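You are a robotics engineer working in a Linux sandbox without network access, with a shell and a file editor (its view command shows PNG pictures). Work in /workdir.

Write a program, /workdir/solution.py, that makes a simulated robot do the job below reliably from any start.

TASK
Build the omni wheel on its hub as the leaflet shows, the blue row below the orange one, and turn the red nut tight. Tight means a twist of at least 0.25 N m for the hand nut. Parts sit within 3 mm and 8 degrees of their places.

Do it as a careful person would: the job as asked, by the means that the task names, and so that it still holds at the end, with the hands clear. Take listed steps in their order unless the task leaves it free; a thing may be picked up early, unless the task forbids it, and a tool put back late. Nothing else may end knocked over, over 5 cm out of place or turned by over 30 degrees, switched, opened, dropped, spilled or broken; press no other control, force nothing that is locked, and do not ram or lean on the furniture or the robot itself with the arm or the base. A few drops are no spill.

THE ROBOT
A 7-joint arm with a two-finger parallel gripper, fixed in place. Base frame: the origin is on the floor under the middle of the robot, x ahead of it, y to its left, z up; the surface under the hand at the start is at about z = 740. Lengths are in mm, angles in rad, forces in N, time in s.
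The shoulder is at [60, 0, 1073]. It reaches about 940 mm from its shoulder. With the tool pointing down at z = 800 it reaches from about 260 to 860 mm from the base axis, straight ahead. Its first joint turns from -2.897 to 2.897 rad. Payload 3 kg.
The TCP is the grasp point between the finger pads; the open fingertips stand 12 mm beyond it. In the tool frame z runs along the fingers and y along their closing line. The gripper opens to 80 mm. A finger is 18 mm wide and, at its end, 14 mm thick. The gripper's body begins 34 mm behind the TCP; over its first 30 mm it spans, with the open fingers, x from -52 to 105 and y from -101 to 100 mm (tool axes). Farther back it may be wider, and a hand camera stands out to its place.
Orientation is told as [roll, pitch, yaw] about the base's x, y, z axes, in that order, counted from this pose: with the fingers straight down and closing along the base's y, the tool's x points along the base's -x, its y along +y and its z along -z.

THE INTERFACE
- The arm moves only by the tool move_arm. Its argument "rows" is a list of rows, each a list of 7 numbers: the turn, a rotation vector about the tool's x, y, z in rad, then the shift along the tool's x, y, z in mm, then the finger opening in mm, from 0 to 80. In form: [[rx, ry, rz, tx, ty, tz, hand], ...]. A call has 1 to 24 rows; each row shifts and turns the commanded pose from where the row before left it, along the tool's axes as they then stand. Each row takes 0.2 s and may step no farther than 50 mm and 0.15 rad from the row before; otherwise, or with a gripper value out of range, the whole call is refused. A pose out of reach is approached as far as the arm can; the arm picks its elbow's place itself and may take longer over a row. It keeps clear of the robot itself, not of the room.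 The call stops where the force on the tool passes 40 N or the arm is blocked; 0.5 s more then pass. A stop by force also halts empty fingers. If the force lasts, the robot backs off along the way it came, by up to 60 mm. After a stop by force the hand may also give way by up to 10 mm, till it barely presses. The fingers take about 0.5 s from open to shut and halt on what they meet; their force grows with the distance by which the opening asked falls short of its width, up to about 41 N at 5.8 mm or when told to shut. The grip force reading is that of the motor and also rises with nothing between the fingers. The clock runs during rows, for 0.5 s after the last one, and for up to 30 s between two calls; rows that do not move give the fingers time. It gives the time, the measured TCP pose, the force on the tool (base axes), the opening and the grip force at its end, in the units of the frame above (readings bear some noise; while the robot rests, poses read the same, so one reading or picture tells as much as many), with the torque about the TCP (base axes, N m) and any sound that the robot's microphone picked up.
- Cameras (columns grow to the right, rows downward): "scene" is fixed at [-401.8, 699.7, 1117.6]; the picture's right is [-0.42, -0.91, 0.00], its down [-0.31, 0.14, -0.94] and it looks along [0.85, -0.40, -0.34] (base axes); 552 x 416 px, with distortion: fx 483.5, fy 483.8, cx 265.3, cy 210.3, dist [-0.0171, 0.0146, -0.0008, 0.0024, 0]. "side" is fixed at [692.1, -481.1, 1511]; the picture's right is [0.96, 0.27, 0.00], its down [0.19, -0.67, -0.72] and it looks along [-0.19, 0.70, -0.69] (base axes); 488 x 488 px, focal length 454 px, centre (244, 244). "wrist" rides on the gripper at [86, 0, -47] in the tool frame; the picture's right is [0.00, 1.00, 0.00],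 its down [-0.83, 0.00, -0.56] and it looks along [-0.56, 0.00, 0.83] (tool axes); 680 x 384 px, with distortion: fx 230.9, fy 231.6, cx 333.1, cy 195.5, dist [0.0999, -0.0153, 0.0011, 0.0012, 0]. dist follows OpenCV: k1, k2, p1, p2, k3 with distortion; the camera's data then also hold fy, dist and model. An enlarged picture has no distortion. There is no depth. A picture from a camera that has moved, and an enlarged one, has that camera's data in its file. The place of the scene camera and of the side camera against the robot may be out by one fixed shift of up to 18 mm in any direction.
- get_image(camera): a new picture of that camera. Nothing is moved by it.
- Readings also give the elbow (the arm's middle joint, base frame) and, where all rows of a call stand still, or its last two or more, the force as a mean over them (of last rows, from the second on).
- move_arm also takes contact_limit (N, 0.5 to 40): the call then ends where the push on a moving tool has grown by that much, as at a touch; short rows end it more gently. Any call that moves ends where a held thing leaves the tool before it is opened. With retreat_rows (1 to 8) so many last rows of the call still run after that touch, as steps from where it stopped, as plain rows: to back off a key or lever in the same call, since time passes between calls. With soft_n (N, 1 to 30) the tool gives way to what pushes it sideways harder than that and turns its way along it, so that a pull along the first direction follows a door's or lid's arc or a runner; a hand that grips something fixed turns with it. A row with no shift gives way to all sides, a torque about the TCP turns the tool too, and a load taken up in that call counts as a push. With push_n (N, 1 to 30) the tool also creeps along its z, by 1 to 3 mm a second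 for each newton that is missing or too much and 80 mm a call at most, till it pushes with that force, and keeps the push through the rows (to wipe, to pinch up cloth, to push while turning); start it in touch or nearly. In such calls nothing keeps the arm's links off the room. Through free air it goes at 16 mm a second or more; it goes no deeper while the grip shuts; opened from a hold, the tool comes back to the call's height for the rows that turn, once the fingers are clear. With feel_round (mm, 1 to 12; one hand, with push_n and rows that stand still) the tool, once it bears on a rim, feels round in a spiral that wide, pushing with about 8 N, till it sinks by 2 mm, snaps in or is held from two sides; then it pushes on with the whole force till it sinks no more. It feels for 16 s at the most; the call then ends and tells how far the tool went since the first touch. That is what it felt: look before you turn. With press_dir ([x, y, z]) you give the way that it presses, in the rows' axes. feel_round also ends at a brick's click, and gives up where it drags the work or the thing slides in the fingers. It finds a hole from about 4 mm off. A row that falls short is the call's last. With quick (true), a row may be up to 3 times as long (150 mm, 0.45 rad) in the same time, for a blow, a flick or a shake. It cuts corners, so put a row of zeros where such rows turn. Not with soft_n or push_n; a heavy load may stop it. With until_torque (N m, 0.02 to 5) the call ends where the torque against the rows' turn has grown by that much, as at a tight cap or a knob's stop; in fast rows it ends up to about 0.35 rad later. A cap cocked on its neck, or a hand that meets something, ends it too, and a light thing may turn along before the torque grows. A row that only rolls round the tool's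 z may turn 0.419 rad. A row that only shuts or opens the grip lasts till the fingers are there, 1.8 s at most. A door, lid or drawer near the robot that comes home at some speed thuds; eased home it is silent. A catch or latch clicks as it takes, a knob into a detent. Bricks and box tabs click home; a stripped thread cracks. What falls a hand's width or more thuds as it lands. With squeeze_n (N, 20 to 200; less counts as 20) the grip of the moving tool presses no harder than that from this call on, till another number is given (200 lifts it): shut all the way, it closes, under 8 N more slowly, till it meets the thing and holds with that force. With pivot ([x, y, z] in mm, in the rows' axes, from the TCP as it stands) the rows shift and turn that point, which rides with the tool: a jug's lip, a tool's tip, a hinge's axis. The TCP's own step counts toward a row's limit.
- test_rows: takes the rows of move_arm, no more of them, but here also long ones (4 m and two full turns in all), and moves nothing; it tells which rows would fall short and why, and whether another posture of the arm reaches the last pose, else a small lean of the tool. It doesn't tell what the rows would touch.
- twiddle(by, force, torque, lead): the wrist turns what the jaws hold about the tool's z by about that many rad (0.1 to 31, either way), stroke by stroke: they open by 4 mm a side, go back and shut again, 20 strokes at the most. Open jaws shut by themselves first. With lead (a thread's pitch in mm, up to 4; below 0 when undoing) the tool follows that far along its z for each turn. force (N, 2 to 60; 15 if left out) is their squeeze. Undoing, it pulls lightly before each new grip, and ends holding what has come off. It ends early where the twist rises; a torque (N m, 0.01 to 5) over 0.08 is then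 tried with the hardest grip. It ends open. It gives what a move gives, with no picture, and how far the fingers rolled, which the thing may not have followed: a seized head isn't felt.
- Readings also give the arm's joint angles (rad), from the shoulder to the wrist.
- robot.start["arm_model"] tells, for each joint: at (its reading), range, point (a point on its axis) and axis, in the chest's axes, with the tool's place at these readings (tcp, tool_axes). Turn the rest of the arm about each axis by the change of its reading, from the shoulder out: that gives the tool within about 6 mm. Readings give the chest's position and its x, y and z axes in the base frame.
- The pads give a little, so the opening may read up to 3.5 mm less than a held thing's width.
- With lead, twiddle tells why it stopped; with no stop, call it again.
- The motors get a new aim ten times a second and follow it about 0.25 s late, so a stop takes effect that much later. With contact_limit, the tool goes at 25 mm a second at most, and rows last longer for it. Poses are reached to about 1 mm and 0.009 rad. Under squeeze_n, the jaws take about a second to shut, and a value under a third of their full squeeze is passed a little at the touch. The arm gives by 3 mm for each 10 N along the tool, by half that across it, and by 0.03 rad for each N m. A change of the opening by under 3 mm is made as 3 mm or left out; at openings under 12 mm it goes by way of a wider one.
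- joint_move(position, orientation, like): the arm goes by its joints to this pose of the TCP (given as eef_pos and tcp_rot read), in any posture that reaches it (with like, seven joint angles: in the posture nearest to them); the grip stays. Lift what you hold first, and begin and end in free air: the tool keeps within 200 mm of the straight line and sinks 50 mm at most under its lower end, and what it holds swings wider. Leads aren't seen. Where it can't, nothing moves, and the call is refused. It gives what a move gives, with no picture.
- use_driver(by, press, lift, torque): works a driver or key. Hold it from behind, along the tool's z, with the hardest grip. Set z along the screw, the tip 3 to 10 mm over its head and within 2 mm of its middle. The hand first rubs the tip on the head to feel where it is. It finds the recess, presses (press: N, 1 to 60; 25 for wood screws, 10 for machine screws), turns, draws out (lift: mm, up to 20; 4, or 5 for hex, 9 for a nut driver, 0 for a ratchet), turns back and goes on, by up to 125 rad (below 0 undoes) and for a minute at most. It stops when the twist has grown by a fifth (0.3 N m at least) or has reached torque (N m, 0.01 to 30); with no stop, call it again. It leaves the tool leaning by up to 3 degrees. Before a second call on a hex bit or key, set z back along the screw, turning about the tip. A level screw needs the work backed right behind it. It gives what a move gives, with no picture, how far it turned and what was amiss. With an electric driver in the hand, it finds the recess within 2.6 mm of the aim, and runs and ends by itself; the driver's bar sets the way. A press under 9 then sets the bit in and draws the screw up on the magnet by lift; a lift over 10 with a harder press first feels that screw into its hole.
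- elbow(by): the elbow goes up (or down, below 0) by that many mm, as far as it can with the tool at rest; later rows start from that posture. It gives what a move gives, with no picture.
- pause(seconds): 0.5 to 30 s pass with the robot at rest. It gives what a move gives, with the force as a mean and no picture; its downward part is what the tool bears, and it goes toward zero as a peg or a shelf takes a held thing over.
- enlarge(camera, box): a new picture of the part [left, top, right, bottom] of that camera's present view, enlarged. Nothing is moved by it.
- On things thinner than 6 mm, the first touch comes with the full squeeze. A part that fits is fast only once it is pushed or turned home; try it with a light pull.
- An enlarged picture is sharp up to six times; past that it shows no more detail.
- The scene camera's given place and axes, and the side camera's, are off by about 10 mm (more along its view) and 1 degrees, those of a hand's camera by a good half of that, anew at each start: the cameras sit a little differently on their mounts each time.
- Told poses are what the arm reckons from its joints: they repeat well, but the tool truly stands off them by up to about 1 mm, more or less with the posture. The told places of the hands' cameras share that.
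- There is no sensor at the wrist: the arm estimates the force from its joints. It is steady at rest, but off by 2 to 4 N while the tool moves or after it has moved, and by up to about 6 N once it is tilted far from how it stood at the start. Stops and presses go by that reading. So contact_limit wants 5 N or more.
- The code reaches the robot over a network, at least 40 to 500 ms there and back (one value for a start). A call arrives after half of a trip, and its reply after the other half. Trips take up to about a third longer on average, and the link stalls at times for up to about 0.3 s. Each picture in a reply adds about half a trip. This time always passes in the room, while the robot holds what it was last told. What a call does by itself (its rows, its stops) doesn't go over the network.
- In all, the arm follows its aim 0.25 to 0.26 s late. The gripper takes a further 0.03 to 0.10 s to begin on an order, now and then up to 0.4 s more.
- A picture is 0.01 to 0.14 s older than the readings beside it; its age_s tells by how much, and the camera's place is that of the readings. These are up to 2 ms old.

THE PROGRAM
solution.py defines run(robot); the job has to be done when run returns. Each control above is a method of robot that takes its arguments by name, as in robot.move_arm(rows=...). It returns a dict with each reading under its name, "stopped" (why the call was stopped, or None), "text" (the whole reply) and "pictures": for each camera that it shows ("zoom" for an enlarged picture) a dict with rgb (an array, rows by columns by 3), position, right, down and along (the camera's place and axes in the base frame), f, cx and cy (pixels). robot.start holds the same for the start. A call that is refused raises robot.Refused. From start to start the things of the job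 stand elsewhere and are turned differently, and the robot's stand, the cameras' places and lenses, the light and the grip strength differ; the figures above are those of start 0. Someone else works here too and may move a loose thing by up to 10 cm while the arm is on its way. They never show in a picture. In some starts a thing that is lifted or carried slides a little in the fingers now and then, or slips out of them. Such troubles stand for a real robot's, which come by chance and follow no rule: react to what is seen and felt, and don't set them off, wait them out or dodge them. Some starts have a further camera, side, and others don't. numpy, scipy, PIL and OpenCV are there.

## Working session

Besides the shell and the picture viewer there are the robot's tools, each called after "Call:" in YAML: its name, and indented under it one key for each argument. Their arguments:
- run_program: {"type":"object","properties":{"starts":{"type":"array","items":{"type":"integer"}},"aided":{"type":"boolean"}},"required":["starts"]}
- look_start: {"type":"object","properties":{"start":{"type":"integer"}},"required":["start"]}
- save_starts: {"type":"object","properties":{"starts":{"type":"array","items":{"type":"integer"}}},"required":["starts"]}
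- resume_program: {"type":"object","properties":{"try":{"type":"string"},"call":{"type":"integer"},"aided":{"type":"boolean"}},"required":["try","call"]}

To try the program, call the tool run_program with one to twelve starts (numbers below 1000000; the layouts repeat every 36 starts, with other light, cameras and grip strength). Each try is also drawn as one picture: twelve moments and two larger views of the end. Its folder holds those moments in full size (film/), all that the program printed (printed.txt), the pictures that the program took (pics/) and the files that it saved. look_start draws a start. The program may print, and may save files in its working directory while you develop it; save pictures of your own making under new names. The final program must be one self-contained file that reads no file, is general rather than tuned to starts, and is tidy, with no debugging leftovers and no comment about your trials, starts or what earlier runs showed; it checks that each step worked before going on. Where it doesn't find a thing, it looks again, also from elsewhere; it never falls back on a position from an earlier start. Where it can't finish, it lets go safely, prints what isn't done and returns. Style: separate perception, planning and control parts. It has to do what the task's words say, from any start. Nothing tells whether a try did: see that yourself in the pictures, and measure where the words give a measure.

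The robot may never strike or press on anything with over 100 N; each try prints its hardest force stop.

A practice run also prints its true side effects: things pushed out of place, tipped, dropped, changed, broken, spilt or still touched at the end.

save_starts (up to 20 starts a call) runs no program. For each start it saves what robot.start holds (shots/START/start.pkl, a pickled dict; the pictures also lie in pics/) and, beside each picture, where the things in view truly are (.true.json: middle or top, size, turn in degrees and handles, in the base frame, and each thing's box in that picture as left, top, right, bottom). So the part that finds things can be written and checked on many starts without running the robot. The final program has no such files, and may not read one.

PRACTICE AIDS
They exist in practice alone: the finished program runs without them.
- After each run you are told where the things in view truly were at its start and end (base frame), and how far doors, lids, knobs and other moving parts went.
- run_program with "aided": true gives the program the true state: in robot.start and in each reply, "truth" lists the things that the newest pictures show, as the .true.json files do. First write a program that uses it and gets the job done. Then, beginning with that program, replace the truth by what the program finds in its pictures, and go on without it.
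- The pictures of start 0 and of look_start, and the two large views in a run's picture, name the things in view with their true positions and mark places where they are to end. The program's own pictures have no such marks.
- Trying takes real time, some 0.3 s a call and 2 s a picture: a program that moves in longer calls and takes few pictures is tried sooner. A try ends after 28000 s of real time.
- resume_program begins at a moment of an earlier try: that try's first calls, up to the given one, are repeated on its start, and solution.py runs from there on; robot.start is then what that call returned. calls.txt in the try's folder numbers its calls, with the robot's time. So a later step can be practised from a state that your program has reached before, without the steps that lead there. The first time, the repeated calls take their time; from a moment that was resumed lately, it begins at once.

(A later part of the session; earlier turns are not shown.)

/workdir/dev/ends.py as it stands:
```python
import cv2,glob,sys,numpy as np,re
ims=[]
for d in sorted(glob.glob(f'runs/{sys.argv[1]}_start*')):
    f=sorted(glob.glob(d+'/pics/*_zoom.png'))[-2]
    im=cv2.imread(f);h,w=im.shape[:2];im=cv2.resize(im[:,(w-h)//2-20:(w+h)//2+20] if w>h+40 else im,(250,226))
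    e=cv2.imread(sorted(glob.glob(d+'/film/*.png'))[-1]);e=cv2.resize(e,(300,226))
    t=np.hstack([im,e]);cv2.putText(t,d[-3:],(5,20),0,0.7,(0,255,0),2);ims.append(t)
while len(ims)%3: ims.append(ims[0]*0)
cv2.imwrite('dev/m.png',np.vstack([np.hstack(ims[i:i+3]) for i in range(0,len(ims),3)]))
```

Call:
run_program:
  starts: [405,406,407,408,409,410,411,412,413,414,415,416]

```text
start 405: the program ran to its end; ended at 1111 s after 682 calls; force stops 0; side effects: none; picture: runs/043_start405/film.png
truly, at the start (base frame, mm): slotted carrier middle [244.0, 364.0, 747.0], turned 132.0 degrees; wheel roller middle [395.0, 290.0, 751.0], turned -102.0 degrees; wheel roller middle [540.0, 386.0, 751.0], turned -56.0 degrees; wheel roller middle [682.0, 347.0, 751.0], turned 174.0 degrees; wheel roller middle [795.0, 309.0, 751.0], turned 54.0 degrees; wheel roller middle [460.0, 102.0, 751.0], turned -58.0 degrees; wheel roller middle [525.0, 156.0, 751.0], turned 177.0 degrees; plain cover middle [98.0, 514.0, 744.0], turned 18.0 degrees; slotted carrier middle [398.0, 489.0, 747.0], turned -10.0 degrees; wheel roller middle [355.0, 203.0, 751.0], turned 111.0 degrees; wheel roller middle [713.0, 259.0, 751.0], turned 73.0 degrees; wheel roller middle [583.0, 106.0, 755.0], turned 49.0 degrees; wheel roller middle [515.0, 46.0, 751.0], turned -87.0 degrees; wheel roller middle [849.0, 220.0, 751.0], turned -42.0 degrees; wheel roller middle [709.0, -83.0, 751.0], turned -128.0 degrees; plain cover middle [240.0, 694.0, 744.0], turned -18.0 degrees
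truly, at the end (base frame, mm): slotted carrier middle [506.0, 308.0, 781.0], turned 134.0 degrees; wheel roller middle [443.0, 325.0, 808.0], turned -106.0 degrees; wheel roller middle [524.0, 370.0, 785.0], turned -16.0 degrees; wheel roller middle [461.0, 355.0, 785.0], turned -137.0 degrees; wheel roller middle [490.0, 370.0, 808.0], turned -166.0 degrees; wheel roller middle [487.0, 246.0, 785.0], turned -16.0 degrees; wheel roller middle [569.0, 323.0, 785.0], turned -76.0 degrees; plain cover middle [506.0, 308.0, 792.0], turned -46.0 degrees; slotted carrier middle [506.0, 308.0, 804.0], turned -46.0 degrees; wheel roller middle [443.0, 293.0, 785.0], turned 103.0 degrees; wheel roller middle [551.0, 261.0, 785.0], turned 44.0 degrees; wheel roller middle [553.0, 353.0, 808.0], turned 134.0 degrees; wheel roller middle [568.0, 289.0, 808.0], turned -107.0 degrees; wheel roller middle [458.0, 263.0, 808.0], turned -46.0 degrees; wheel roller middle [520.0, 244.0, 808.0], turned -166.0 degrees; plain cover middle [505.0, 308.0, 815.0], turned -46.0 degrees
Trying again: the plate is caught on the hub.
The wheel is built and its nut is tight.

start 406: the program ran to its end; ended at 870 s after 625 calls; force stops 0; side effects: none; picture: runs/043_start406/film.png
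truly, at the start (base frame, mm): slotted carrier middle [345.0, 260.0, 747.0], turned -117.0 degrees; wheel roller middle [610.0, 358.0, 751.0], turned 130.0 degrees; wheel roller middle [730.0, 263.0, 751.0], turned -155.0 degrees; wheel roller middle [501.0, 54.0, 751.0], turned -175.0 degrees; wheel roller middle [655.0, 83.0, 755.0], turned 11.0 degrees; wheel roller middle [425.0, 135.0, 751.0], turned -24.0 degrees; wheel roller middle [677.0, -20.0, 751.0], turned 135.0 degrees; plain cover middle [188.0, 582.0, 744.0], turned -137.0 degrees; slotted carrier middle [398.0, 495.0, 747.0], turned -62.0 degrees; wheel roller middle [857.0, 262.0, 751.0], turned -36.0 degrees; wheel roller middle [576.0, 429.0, 751.0], turned 19.0 degrees; wheel roller middle [516.0, 240.0, 751.0], turned 25.0 degrees; wheel roller middle [866.0, 48.0, 751.0], turned 59.0 degrees; wheel roller middle [659.0, 192.0, 755.0], turned -132.0 degrees; wheel roller middle [598.0, -53.0, 751.0], turned -32.0 degrees; plain cover middle [362.0, 744.0, 744.0], turned 44.0 degrees
truly, at the end (base frame, mm): slotted carrier middle [470.0, 343.0, 781.0], turned -106.0 degrees; wheel roller middle [487.0, 405.0, 785.0], turned 164.0 degrees; wheel roller middle [451.0, 282.0, 785.0], turned 164.0 degrees; wheel roller middle [514.0, 296.0, 785.0], turned -136.0 degrees; wheel roller middle [488.0, 281.0, 808.0], turned 16.0 degrees; wheel roller middle [425.0, 390.0, 785.0], turned 44.0 degrees; wheel roller middle [451.0, 405.0, 808.0], turned -163.0 degrees; plain cover middle [470.0, 343.0, 792.0], turned -166.0 degrees; slotted carrier middle [470.0, 343.0, 804.0], turned -44.0 degrees; wheel roller middle [533.0, 328.0, 808.0], turned -104.0 degrees; wheel roller middle [533.0, 360.0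, 785.0], turned 104.0 degrees; wheel roller middle [408.0, 327.0, 785.0], turned -76.0 degrees; wheel roller middle [407.0, 358.0, 808.0], turned 76.0 degrees; wheel roller middle [426.0, 296.0, 808.0], turned -44.0 degrees; wheel roller middle [514.0, 390.0, 808.0], turned -44.0 degrees; plain cover middle [470.0, 343.0, 815.0], turned 16.0 degrees
The wheel is built and its nut is tight.

start 407: the program ran to its end; ended at 888 s after 610 calls; force stops 0; side effects: none; picture: runs/043_start407/film.png
truly, at the start (base frame, mm): slotted carrier middle [504.0, -16.0, 747.0], turned 96.0 degrees; wheel roller middle [884.0, -330.0, 751.0], turned 90.0 degrees; wheel roller middle [432.0, -353.0, 751.0], turned 108.0 degrees; wheel roller middle [738.0, -216.0, 751.0], turned 22.0 degrees; wheel roller middle [717.0, -30.0, 751.0], turned -110.0 degrees; wheel roller middle [559.0, -522.0, 751.0], turned 20.0 degrees; wheel roller middle [717.0, -363.0, 751.0], turned -165.0 degrees; plain cover middle [528.0, 388.0, 744.0], turned -23.0 degrees; slotted carrier middle [712.0, 183.0, 747.0], turned -92.0 degrees; wheel roller middle [626.0, -117.0, 752.0], turned -111.0 degrees; wheel roller middle [506.0, -217.0, 755.0], turned 47.0 degrees; wheel roller middle [708.0, -442.0, 751.0], turned -115.0 degrees; wheel roller middle [636.0, -458.0, 751.0], turned -137.0 degrees; wheel roller middle [745.0, -98.0, 751.0], turned 18.0 degrees; wheel roller middle [437.0, -240.0, 751.0], turned -1.0 degrees; plain cover middle [746.0, 396.0, 744.0], turned 149.0 degrees
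truly, at the end (base frame, mm): slotted carrier middle [625.0, -40.0, 781.0], turned 88.0 degrees; wheel roller middle [656.0, -98.0, 808.0], turned 28.0 degrees; wheel roller middle [659.0, 15.0, 808.0], turned 148.0 degrees; wheel roller middle [567.0, -70.0, 785.0], turned 118.0 degrees; wheel roller middle [627.0, 25.0, 785.0], turned -2.0 degrees; wheel roller middle [591.0, -95.0, 808.0], turned -32.0 degrees; wheel roller middle [690.0, -42.0, 808.0], turned -92.0 degrees; plain cover middle [625.0, -40.0, 792.0], turned -92.0 degrees; slotted carrier middle [625.0, -40.0, 804.0], turned -92.0 degrees; wheel roller middle [569.0, -6.0, 785.0], turned -122.0 degrees; wheel roller middle [623.0, -105.0, 785.0], turned -2.0 degrees; wheel roller middle [595.0, 17.0, 808.0], turned -152.0 degrees; wheel roller middle [560.0, -39.0, 808.0], turned -91.0 degrees; wheel roller middle [683.0, -10.0, 785.0], turned 118.0 degrees; wheel roller middle [681.0, -74.0, 785.0], turned 58.0 degrees; plain cover middle [625.0, -40.0, 815.0], turned 88.0 degrees
Trying again: a move was cut short (stopped in row 4: the held thing left the tool; the commanded pose is now the measured one).
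The wheel is built and its nut is tight.

start 408: the program ran to its end; ended at 819 s after 626 calls; force stops 0; side effects: none; picture: runs/043_start408/film.png
truly, at the start (base frame, mm): slotted carrier middle [284.0, 439.0, 747.0], turned -47.0 degrees; wheel roller middle [396.0, 327.0, 751.0], turned -60.0 degrees; wheel roller middle [871.0, 151.0, 751.0], turned 14.0 degrees; wheel roller middle [534.0, 220.0, 755.0], turned -141.0 degrees; wheel roller middle [753.0, 296.0, 751.0], turned -101.0 degrees; wheel roller middle [862.0, 56.0, 751.0], turned -100.0 degrees; wheel roller middle [522.0, 305.0, 751.0], turned -140.0 degrees; plain cover middle [160.0, 647.0, 744.0], turned -59.0 degrees; slotted carrier middle [400.0, 572.0, 747.0], turned -129.0 degrees; wheel roller middle [441.0, 153.0, 751.0], turned 100.0 degrees; wheel roller middle [825.0, 203.0, 751.0], turned -110.0 degrees; wheel roller middle [584.0, 31.0, 751.0], turned -173.0 degrees; wheel roller middle [626.0, 423.0, 751.0], turned 33.0 degrees; wheel roller middle [396.0, 212.0, 751.0], turned -142.0 degrees; wheel roller middle [454.0, 251.0, 751.0], turned 33.0 degrees; plain cover middle [275.0, 803.0, 744.0], turned -139.0 degrees
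truly, at the end (base frame, mm): slotted carrier middle [470.0, 414.0, 781.0], turned -47.0 degrees; wheel roller middle [489.0, 476.0, 785.0], turned -17.0 degrees; wheel roller middle [408.0, 434.0, 808.0], turned -108.0 degrees; wheel roller middle [483.0, 350.0, 808.0], turned -167.0 degrees; wheel roller middle [514.0, 366.0, 785.0], turned -136.0 degrees; wheel roller middle [422.0, 370.0, 808.0], turned -48.0 degrees; wheel roller middle [456.0, 477.0, 808.0], turned -168.0 degrees; plain cover middle [470.0, 414.0, 792.0], turned -107.0 degrees; slotted carrier middle [470.0, 414.0, 804.0], turned -168.0 degrees; wheel roller middle [451.0, 351.0, 785.0], turned 163.0 degrees; wheel roller middle [518.0, 457.0, 808.0], turned -48.0 degrees; wheel roller middle [531.0, 393.0, 808.0], turned -108.0 degrees; wheel roller middle [533.0, 430.0, 785.0], turned 103.0 degrees; wheel roller middle [407.0, 398.0, 785.0], turned -77.0 degrees; wheel roller middle [425.0, 460.0, 785.0], turned 43.0 degrees; plain cover middle [470.0, 414.0, 815.0], turned -108.0 degrees
The wheel is built and its nut is tight.

start 409: the program ran to its end; ended at 865 s after 596 calls; force stops 0; side effects: none; picture: runs/043_start409/film.png
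truly, at the start (base frame, mm): slotted carrier middle [177.0, 431.0, 747.0], turned 86.0 degrees; wheel roller middle [277.0, 318.0, 751.0], turned -131.0 degrees; wheel roller middle [359.0, 310.0, 751.0], turned 106.0 degrees; wheel roller middle [562.0, 155.0, 755.0], turned 80.0 degrees; wheel roller middle [572.0, 374.0, 751.0], turned -50.0 degrees; wheel roller middle [542.0, 14.0, 751.0], turned -94.0 degrees; wheel roller middle [579.0, 437.0, 751.0], turned 123.0 degrees; plain cover middle [67.0, 664.0, 744.0], turned 145.0 degrees; slotted carrier middle [351.0, 571.0, 747.0], turned -63.0 degrees; wheel roller middle [388.0, 181.0, 751.0], turned -164.0 degrees; wheel roller middle [454.0, 130.0, 751.0], turned 153.0 degrees; wheel roller middle [787.0, 173.0, 751.0], turned -169.0 degrees; wheel roller middle [487.0, 56.0, 751.0], turned 34.0 degrees; wheel roller middle [795.0, 46.0, 751.0], turned 128.0 degrees; wheel roller middle [428.0, 257.0, 751.0], turned 48.0 degrees; plain cover middle [251.0, 752.0, 744.0], turned -52.0 degrees
truly, at the end (base frame, mm): slotted carrier middle [435.0, 379.0, 781.0], turned 74.0 degrees; wheel roller middle [390.0, 426.0, 785.0], turned -136.0 degrees; wheel roller middle [479.0, 331.0, 785.0], turned 43.0 degrees; wheel roller middle [449.0, 315.0, 808.0], turned 13.0 degrees; wheel roller middle [454.0, 441.0, 785.0], turned -16.0 degrees; wheel roller middle [482.0, 423.0, 808.0], turned -47.0 degrees; wheel roller middle [387.0, 334.0, 808.0], turned 132.0 degrees; plain cover middle [435.0, 378.0, 792.0], turned 74.0 degrees; slotted carrier middle [435.0, 378.0, 804.0], turned -107.0 degrees; wheel roller middle [372.0, 362.0, 785.0], turned 104.0 degrees; wheel roller middle [416.0, 316.0, 785.0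], turned 163.0 degrees; wheel roller middle [421.0, 441.0, 808.0], turned -167.0 degrees; wheel roller middle [496.0, 359.0, 808.0], turned 73.0 degrees; wheel roller middle [373.0, 397.0, 808.0], turned 73.0 degrees; wheel roller middle [498.0, 394.0, 785.0], turned 104.0 degrees; plain cover middle [435.0, 378.0, 815.0], turned -107.0 degrees
Trying again: a move was cut short (stopped in row 8: the held thing left the tool; the commanded pose is now the measured one).
The wheel is built and its nut is tight.

start 410: the program ran to its end; ended at 813 s after 573 calls; force stops 0; side effects: none; picture: runs/043_start410/film.png
truly, at the start (base frame, mm): slotted carrier middle [165.0, 449.0, 747.0], turned 122.0 degrees; wheel roller middle [771.0, 176.0, 751.0], turned 57.0 degrees; wheel roller middle [389.0, 269.0, 751.0], turned 89.0 degrees; wheel roller middle [342.0, 161.0, 751.0], turned 135.0 degrees; wheel roller middle [449.0, 469.0, 751.0], turned 84.0 degrees; wheel roller middle [291.0, 291.0, 751.0], turned -164.0 degrees; wheel roller middle [419.0, 71.0, 751.0], turned -138.0 degrees; plain cover middle [-6.0, 586.0, 744.0], turned -89.0 degrees; slotted carrier middle [323.0, 565.0, 747.0], turned -42.0 degrees; wheel roller middle [450.0, 28.0, 751.0], turned -108.0 degrees; wheel roller middle [766.0, 257.0, 751.0], turned -6.0 degrees; wheel roller middle [505.0, 374.0, 751.0], turned -110.0 degrees; wheel roller middle [718.0, 221.0, 751.0], turned 128.0 degrees; wheel roller middle [587.0, 343.0, 751.0], turned -99.0 degrees; wheel roller middle [658.0, 301.0, 751.0], turned -85.0 degrees; plain cover middle [122.0, 747.0, 744.0], turned 127.0 degrees
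truly, at the end (base frame, mm): slotted carrier middle [364.0, 378.0, 781.0], turned 73.0 degrees; wheel roller middle [426.0, 360.0, 808.0], turned 73.0 degrees; wheel roller middle [408.0, 331.0, 785.0], turned 43.0 degrees; wheel roller middle [301.0, 362.0, 785.0], turned -76.0 degrees; wheel roller middle [383.0, 440.0, 785.0], turned 163.0 degrees; wheel roller middle [427.0, 393.0, 785.0], turned -77.0 degrees; wheel roller middle [350.0, 441.0, 808.0], turned -167.0 degrees; plain cover middle [364.0, 378.0, 792.0], turned -107.0 degrees; slotted carrier middle [364.0, 378.0, 804.0], turned -47.0 degrees; wheel roller middle [302.0, 397.0, 808.0], turned -107.0 degrees; wheel roller middle [378.0, 315.0, 808.0], turned 13.0 degrees; wheel roller middle [319.0, 425.0, 785.0], turned -137.0 degrees; wheel roller middle [317.0, 334.0, 808.0], turned -47.0 degrees; wheel roller middle [345.0, 317.0, 785.0], turned 163.0 degrees; wheel roller middle [412.0, 423.0, 808.0], turned -47.0 degrees; plain cover middle [364.0, 378.0, 815.0], turned 73.0 degrees
The wheel is built and its nut is tight.

start 411: the program ran to its end; ended at 966 s after 698 calls; force stops 0; side effects: none; picture: runs/043_start411/film.png
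truly, at the start (base frame, mm): slotted carrier middle [353.0, 250.0, 747.0], turned 136.0 degrees; wheel roller middle [464.0, 100.0, 751.0], turned 22.0 degrees; wheel roller middle [862.0, -67.0, 751.0], turned -61.0 degrees; wheel roller middle [436.0, 166.0, 751.0], turned 11.0 degrees; wheel roller middle [509.0, 51.0, 751.0], turned 102.0 degrees; wheel roller middle [716.0, 182.0, 755.0], turned 29.0 degrees; wheel roller middle [806.0, 182.0, 751.0], turned 146.0 degrees; plain cover middle [120.0, 524.0, 744.0], turned 15.0 degrees; slotted carrier middle [432.0, 499.0, 747.0], turned 147.0 degrees; wheel roller middle [563.0, 428.0, 751.0], turned 150.0 degrees; wheel roller middle [591.0, 347.0, 751.0], turned 97.0 degrees; wheel roller middle [759.0, 0.0, 751.0], turned 72.0 degrees; wheel roller middle [540.0, 197.0, 751.0], turned -142.0 degrees; wheel roller middle [715.0, 322.0, 751.0], turned -105.0 degrees; wheel roller middle [852.0, 106.0, 751.0], turned -40.0 degrees; plain cover middle [375.0, 760.0, 744.0], turned -23.0 degrees
truly, at the end (base frame, mm): slotted carrier middle [505.0, 308.0, 781.0], turned 134.0 degrees; wheel roller middle [442.0, 292.0, 785.0], turned 104.0 degrees; wheel roller middle [460.0, 261.0, 808.0], turned -45.0 degrees; wheel roller middle [522.0, 370.0, 785.0], turned -16.0 degrees; wheel roller middle [550.0, 261.0, 785.0], turned 44.0 degrees; wheel roller middle [522.0, 245.0, 808.0], turned 15.0 degrees; wheel roller middle [568.0, 292.0, 808.0], turned -105.0 degrees; plain cover middle [505.0, 308.0, 792.0], turned -46.0 degrees; slotted carrier middle [506.0, 307.0, 804.0], turned 135.0 degrees; wheel roller middle [568.0, 323.0, 785.0], turned -76.0 degrees; wheel roller middle [488.0, 246.0, 785.0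], turned 164.0 degrees; wheel roller middle [488.0, 369.0, 808.0], turned -165.0 degrees; wheel roller middle [551.0, 353.0, 808.0], turned -45.0 degrees; wheel roller middle [460.0, 354.0, 785.0], turned -136.0 degrees; wheel roller middle [443.0, 324.0, 808.0], turned -104.0 degrees; plain cover middle [506.0, 307.0, 815.0], turned -45.0 degrees
Trying again: a move was cut short (stopped in row 4: the held thing left the tool; the commanded pose is now the measured one).
The wheel is built and its nut is tight.

start 412: the program ran to its end; ended at 856 s after 586 calls; force stops 0; side effects: none; picture: runs/043_start412/film.png
truly, at the start (base frame, mm): slotted carrier middle [339.0, 136.0, 747.0], turned -154.0 degrees; wheel roller middle [491.0, -441.0, 751.0], turned 119.0 degrees; wheel roller middle [535.0, -553.0, 751.0], turned 88.0 degrees; wheel roller middle [336.0, -440.0, 751.0], turned 1.0 degrees; wheel roller middle [668.0, -309.0, 751.0], turned -147.0 degrees; wheel roller middle [287.0, -15.0, 751.0], turned -30.0 degrees; wheel roller middle [403.0, -467.0, 751.0], turned 89.0 degrees; plain cover middle [336.0, 397.0, 744.0], turned 159.0 degrees; slotted carrier middle [553.0, 150.0, 747.0], turned -103.0 degrees; wheel roller middle [302.0, -320.0, 751.0], turned 69.0 degrees; wheel roller middle [305.0, -225.0, 751.0], turned -105.0 degrees; wheel roller middle [358.0, -46.0, 751.0], turned -180.0 degrees; wheel roller middle [425.0, -138.0, 751.0], turned 4.0 degrees; wheel roller middle [351.0, -124.0, 751.0], turned 49.0 degrees; wheel roller middle [605.0, -121.0, 751.0], turned -66.0 degrees; plain cover middle [537.0, 367.0, 744.0], turned -89.0 degrees
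truly, at the end (base frame, mm): slotted carrier middle [475.0, -40.0, 781.0], turned 149.0 degrees; wheel roller middle [510.0, 14.0, 808.0], turned 148.0 degrees; wheel roller middle [439.0, -94.0, 808.0], turned 148.0 degrees; wheel roller middle [445.0, 17.0, 808.0], turned 28.0 degrees; wheel roller middle [504.0, -97.0, 808.0], turned -152.0 degrees; wheel roller middle [476.0, 25.0, 785.0], turned -1.0 degrees; wheel roller middle [410.0, -37.0, 808.0], turned 88.0 degrees; plain cover middle [475.0, -40.0, 792.0], turned 89.0 degrees; slotted carrier middle [475.0, -40.0, 804.0], turned -152.0 degrees; wheel roller middle [540.0, -43.0, 808.0], turned 88.0 degrees; wheel roller middle [418.0, -71.0, 785.0], turned -61.0 degrees; wheel roller middle [530.0, -74.0, 785.0], turned -121.0 degrees; wheel roller middle [474.0, -105.0, 785.0], turned -1.0 degrees; wheel roller middle [532.0, -8.0, 785.0], turned 119.0 degrees; wheel roller middle [419.0, -7.0, 785.0], turned 59.0 degrees; plain cover middle [475.0, -40.0, 815.0], turned -152.0 degrees
The wheel is built and its nut is tight.

start 413: the program ran to its end; ended at 951 s after 722 calls; force stops 0; side effects: none; picture: runs/043_start413/film.png
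truly, at the start (base frame, mm): slotted carrier middle [168.0, 436.0, 747.0], turned 116.0 degrees; wheel roller middle [369.0, 176.0, 751.0], turned -88.0 degrees; wheel roller middle [520.0, 292.0, 755.0], turned -118.0 degrees; wheel roller middle [327.0, 368.0, 751.0], turned 167.0 degrees; wheel roller middle [444.0, 505.0, 751.0], turned -93.0 degrees; wheel roller middle [720.0, 320.0, 751.0], turned 135.0 degrees; wheel roller middle [582.0, 1.0, 751.0], turned 67.0 degrees; plain cover middle [52.0, 643.0, 744.0], turned 130.0 degrees; slotted carrier middle [282.0, 596.0, 747.0], turned -49.0 degrees; wheel roller middle [427.0, 111.0, 751.0], turned 173.0 degrees; wheel roller middle [662.0, 378.0, 751.0], turned -106.0 degrees; wheel roller middle [389.0, 296.0, 751.0], turned -165.0 degrees; wheel roller middle [836.0, 99.0, 751.0], turned 173.0 degrees; wheel roller middle [295.0, 267.0, 751.0], turned -142.0 degrees; wheel roller middle [484.0, 358.0, 751.0], turned -117.0 degrees; plain cover middle [184.0, 793.0, 744.0], turned 71.0 degrees
truly, at the end (base frame, mm): slotted carrier middle [399.0, 414.0, 781.0], turned 73.0 degrees; wheel roller middle [443.0, 367.0, 785.0], turned -137.0 degrees; wheel roller middle [355.0, 462.0, 785.0], turned 43.0 degrees; wheel roller middle [418.0, 476.0, 785.0], turned 163.0 degrees; wheel roller middle [462.0, 430.0, 785.0], turned -77.0 degrees; wheel roller middle [338.0, 432.0, 808.0], turned 73.0 degrees; wheel roller middle [414.0, 351.0, 808.0], turned -167.0 degrees; plain cover middle [399.0, 414.0, 792.0], turned 73.0 degrees; slotted carrier middle [399.0, 414.0, 804.0], turned -47.0 degrees; wheel roller middle [385.0, 477.0, 808.0], turned -167.0 degrees; wheel roller middle [446.0, 458.0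, 808.0], turned -47.0 degrees; wheel roller middle [337.0, 398.0, 785.0], turned -77.0 degrees; wheel roller middle [461.0, 396.0, 808.0], turned -107.0 degrees; wheel roller middle [381.0, 351.0, 785.0], turned -17.0 degrees; wheel roller middle [352.0, 370.0, 808.0], turned -47.0 degrees; plain cover middle [399.0, 414.0, 815.0], turned 13.0 degrees
Trying again: a move was cut short (stopped in row 5: the held thing left the tool; the commanded pose is now the measured one).
Trying again: a move was cut short (stopped in row 4: the held thing left the tool; the commanded pose is now the measured one).
Trying again: a move was cut short (stopped in row 15: the held thing left the tool; the commanded pose is now the measured one).
The wheel is built and its nut is tight.

start 414: the program ran to its end; ended at 763 s after 527 calls; force stops 0; side effects: none; picture: runs/043_start414/film.png
truly, at the start (base frame, mm): slotted carrier middle [285.0, 234.0, 747.0], turned -20.0 degrees; wheel roller middle [874.0, 73.0, 751.0], turned -19.0 degrees; wheel roller middle [480.0, 11.0, 751.0], turned -124.0 degrees; wheel roller middle [691.0, -6.0, 751.0], turned 79.0 degrees; wheel roller middle [570.0, 344.0, 751.0], turned 9.0 degrees; wheel roller middle [413.0, 37.0, 751.0], turned 153.0 degrees; wheel roller middle [815.0, 46.0, 751.0], turned -72.0 degrees; plain cover middle [77.0, 447.0, 744.0], turned 130.0 degrees; slotted carrier middle [370.0, 457.0, 747.0], turned -117.0 degrees; wheel roller middle [774.0, 100.0, 751.0], turned 87.0 degrees; wheel roller middle [670.0, -75.0, 751.0], turned 116.0 degrees; wheel roller middle [749.0, 180.0, 751.0], turned -173.0 degrees; wheel roller middle [370.0, 127.0, 751.0], turned -151.0 degrees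; wheel roller middle [658.0, 256.0, 751.0], turned -45.0 degrees; wheel roller middle [512.0, 385.0, 751.0], turned 168.0 degrees; plain cover middle [314.0, 721.0, 744.0], turned 38.0 degrees
truly, at the end (base frame, mm): slotted carrier middle [435.0, 307.0, 781.0], turned -45.0 degrees; wheel roller middle [497.0, 289.0, 808.0], turned 73.0 degrees; wheel roller middle [418.0, 245.0, 785.0], turned -15.0 degrees; wheel roller middle [373.0, 326.0, 808.0], turned 73.0 degrees; wheel roller middle [498.0, 324.0, 785.0], turned 105.0 degrees; wheel roller middle [372.0, 291.0, 785.0], turned -76.0 degrees; wheel roller middle [449.0, 244.0, 808.0], turned 14.0 degrees; plain cover middle [435.0, 307.0, 792.0], turned 75.0 degrees; slotted carrier middle [435.0, 308.0, 804.0], turned -107.0 degrees; wheel roller middle [420.0, 371.0, 808.0], turned -167.0 degrees; wheel roller middle [388.0, 263.0, 808.0], turned 133.0 degrees; wheel roller middle [481.0, 353.0, 808.0], turned 133.0 degrees; wheel roller middle [453.0, 370.0, 785.0], turned 165.0 degrees; wheel roller middle [390.0, 354.0, 785.0], turned -135.0 degrees; wheel roller middle [480.0, 261.0, 785.0], turned 44.0 degrees; plain cover middle [435.0, 308.0, 815.0], turned 13.0 degrees
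The wheel is built and its nut is tight.

start 415: the program ran to its end; ended at 909 s after 586 calls; force stops 0; side effects: none; picture: runs/043_start415/film.png
truly, at the start (base frame, mm): slotted carrier middle [209.0, 350.0, 747.0], turned 48.0 degrees; wheel roller middle [534.0, 332.0, 751.0], turned 138.0 degrees; wheel roller middle [735.0, -83.0, 751.0], turned -149.0 degrees; wheel roller middle [296.0, 257.0, 751.0], turned 90.0 degrees; wheel roller middle [410.0, 133.0, 751.0], turned 86.0 degrees; wheel roller middle [367.0, 358.0, 751.0], turned 110.0 degrees; wheel roller middle [709.0, 189.0, 751.0], turned -58.0 degrees; plain cover middle [65.0, 521.0, 744.0], turned -105.0 degrees; slotted carrier middle [314.0, 489.0, 747.0], turned -49.0 degrees; wheel roller middle [552.0, 375.0, 751.0], turned 128.0 degrees; wheel roller middle [448.0, 57.0, 751.0], turned -72.0 degrees; wheel roller middle [803.0, 49.0, 751.0], turned 89.0 degrees; wheel roller middle [507.0, -13.0, 751.0], turned 159.0 degrees; wheel roller middle [463.0, 459.0, 751.0], turned 114.0 degrees; wheel roller middle [427.0, 222.0, 751.0], turned 176.0 degrees; plain cover middle [241.0, 717.0, 744.0], turned 0.0 degrees
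truly, at the end (base frame, mm): slotted carrier middle [435.0, 308.0, 781.0], turned 13.0 degrees; wheel roller middle [498.0, 323.0, 785.0], turned -77.0 degrees; wheel roller middle [496.0, 289.0, 808.0], turned -107.0 degrees; wheel roller middle [454.0, 370.0, 785.0], turned 163.0 degrees; wheel roller middle [372.0, 293.0, 785.0], turned 103.0 degrees; wheel roller middle [373.0, 326.0, 808.0], turned 73.0 degrees; wheel roller middle [479.0, 261.0, 785.0], turned -137.0 degrees; plain cover middle [435.0, 308.0, 792.0], turned -167.0 degrees; slotted carrier middle [435.0, 308.0, 804.0], turned -47.0 degrees; wheel roller middle [482.0, 353.0, 808.0], turned 133.0 degrees; wheel roller middle [415.0, 246.0, 785.0], turned -17.0 degrees; wheel roller middle [449.0, 245.0, 808.0], turned -167.0 degrees; wheel roller middle [420.0, 371.0, 808.0], turned -167.0 degrees; wheel roller middle [390.0, 355.0, 785.0], turned -137.0 degrees; wheel roller middle [388.0, 264.0, 808.0], turned 133.0 degrees; plain cover middle [435.0, 308.0, 815.0], turned -47.0 degrees
The wheel is built and its nut is tight.

start 416: the program ran to its end; ended at 940 s after 671 calls; force stops 0; side effects: none; picture: runs/043_start416/film.png
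truly, at the start (base frame, mm): slotted carrier middle [128.0, 418.0, 747.0], turned -32.0 degrees; wheel roller middle [405.0, 52.0, 751.0], turned -111.0 degrees; wheel roller middle [385.0, 110.0, 751.0], turned 29.0 degrees; wheel roller middle [586.0, 344.0, 751.0], turned 65.0 degrees; wheel roller middle [600.0, 64.0, 751.0], turned 72.0 degrees; wheel roller middle [391.0, 488.0, 751.0], turned -57.0 degrees; wheel roller middle [449.0, 301.0, 751.0], turned 36.0 degrees; plain cover middle [-34.0, 615.0, 744.0], turned 7.0 degrees; slotted carrier middle [285.0, 564.0, 747.0], turned -146.0 degrees; wheel roller middle [295.0, 269.0, 751.0], turned 65.0 degrees; wheel roller middle [539.0, 383.0, 751.0], turned -106.0 degrees; wheel roller middle [687.0, 100.0, 751.0], turned -138.0 degrees; wheel roller middle [651.0, 270.0, 751.0], turned 19.0 degrees; wheel roller middle [211.0, 265.0, 751.0], turned 35.0 degrees; wheel roller middle [510.0, -15.0, 751.0], turned -32.0 degrees; plain cover middle [137.0, 735.0, 744.0], turned 45.0 degrees
truly, at the end (base frame, mm): slotted carrier middle [364.0, 379.0, 781.0], turned -45.0 degrees; wheel roller middle [350.0, 441.0, 808.0], turned 13.0 degrees; wheel roller middle [409.0, 332.0, 785.0], turned 44.0 degrees; wheel roller middle [347.0, 316.0, 785.0], turned -15.0 degrees; wheel roller middle [302.0, 396.0, 808.0], turned 73.0 degrees; wheel roller middle [427.0, 394.0, 785.0], turned -76.0 degrees; wheel roller middle [426.0, 359.0, 808.0], turned 73.0 degrees; plain cover middle [364.0, 378.0, 792.0], turned -46.0 degrees; slotted carrier middle [364.0, 378.0, 804.0], turned -167.0 degrees; wheel roller middle [381.0, 441.0, 785.0], turned -15.0 degrees; wheel roller middle [319.0, 424.0, 785.0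], turned -135.0 degrees; wheel roller middle [379.0, 315.0, 808.0], turned -166.0 degrees; wheel roller middle [411.0, 423.0, 808.0], turned 134.0 degrees; wheel roller middle [301.0, 362.0, 785.0], turned 104.0 degrees; wheel roller middle [318.0, 333.0, 808.0], turned 133.0 degrees; plain cover middle [364.0, 378.0, 815.0], turned 13.0 degrees
Trying again: a move was cut short (stopped in row 4: the held thing left the tool; the commanded pose is now the measured one).
Trying again: a move was cut short (stopped in row 4: the held thing left the tool; the commanded pose is now the measured one).
Trying again: a move was cut short (stopped in row 5: the held thing left the tool; the commanded pose is now the measured one).
Trying again: the plate is caught on the hub.
The wheel is built and its nut is tight.
```

```bash
cd /workdir && md5sum solution.py && python dev/ends.py 043; sort -n /tmp/mem.log | head -1; pkill -f MemAvailable; wc -l solution.py
```

```text
2a8f03d9e45709a69ef56c16ff13ca7d  solution.py
782
2566 solution.py
```

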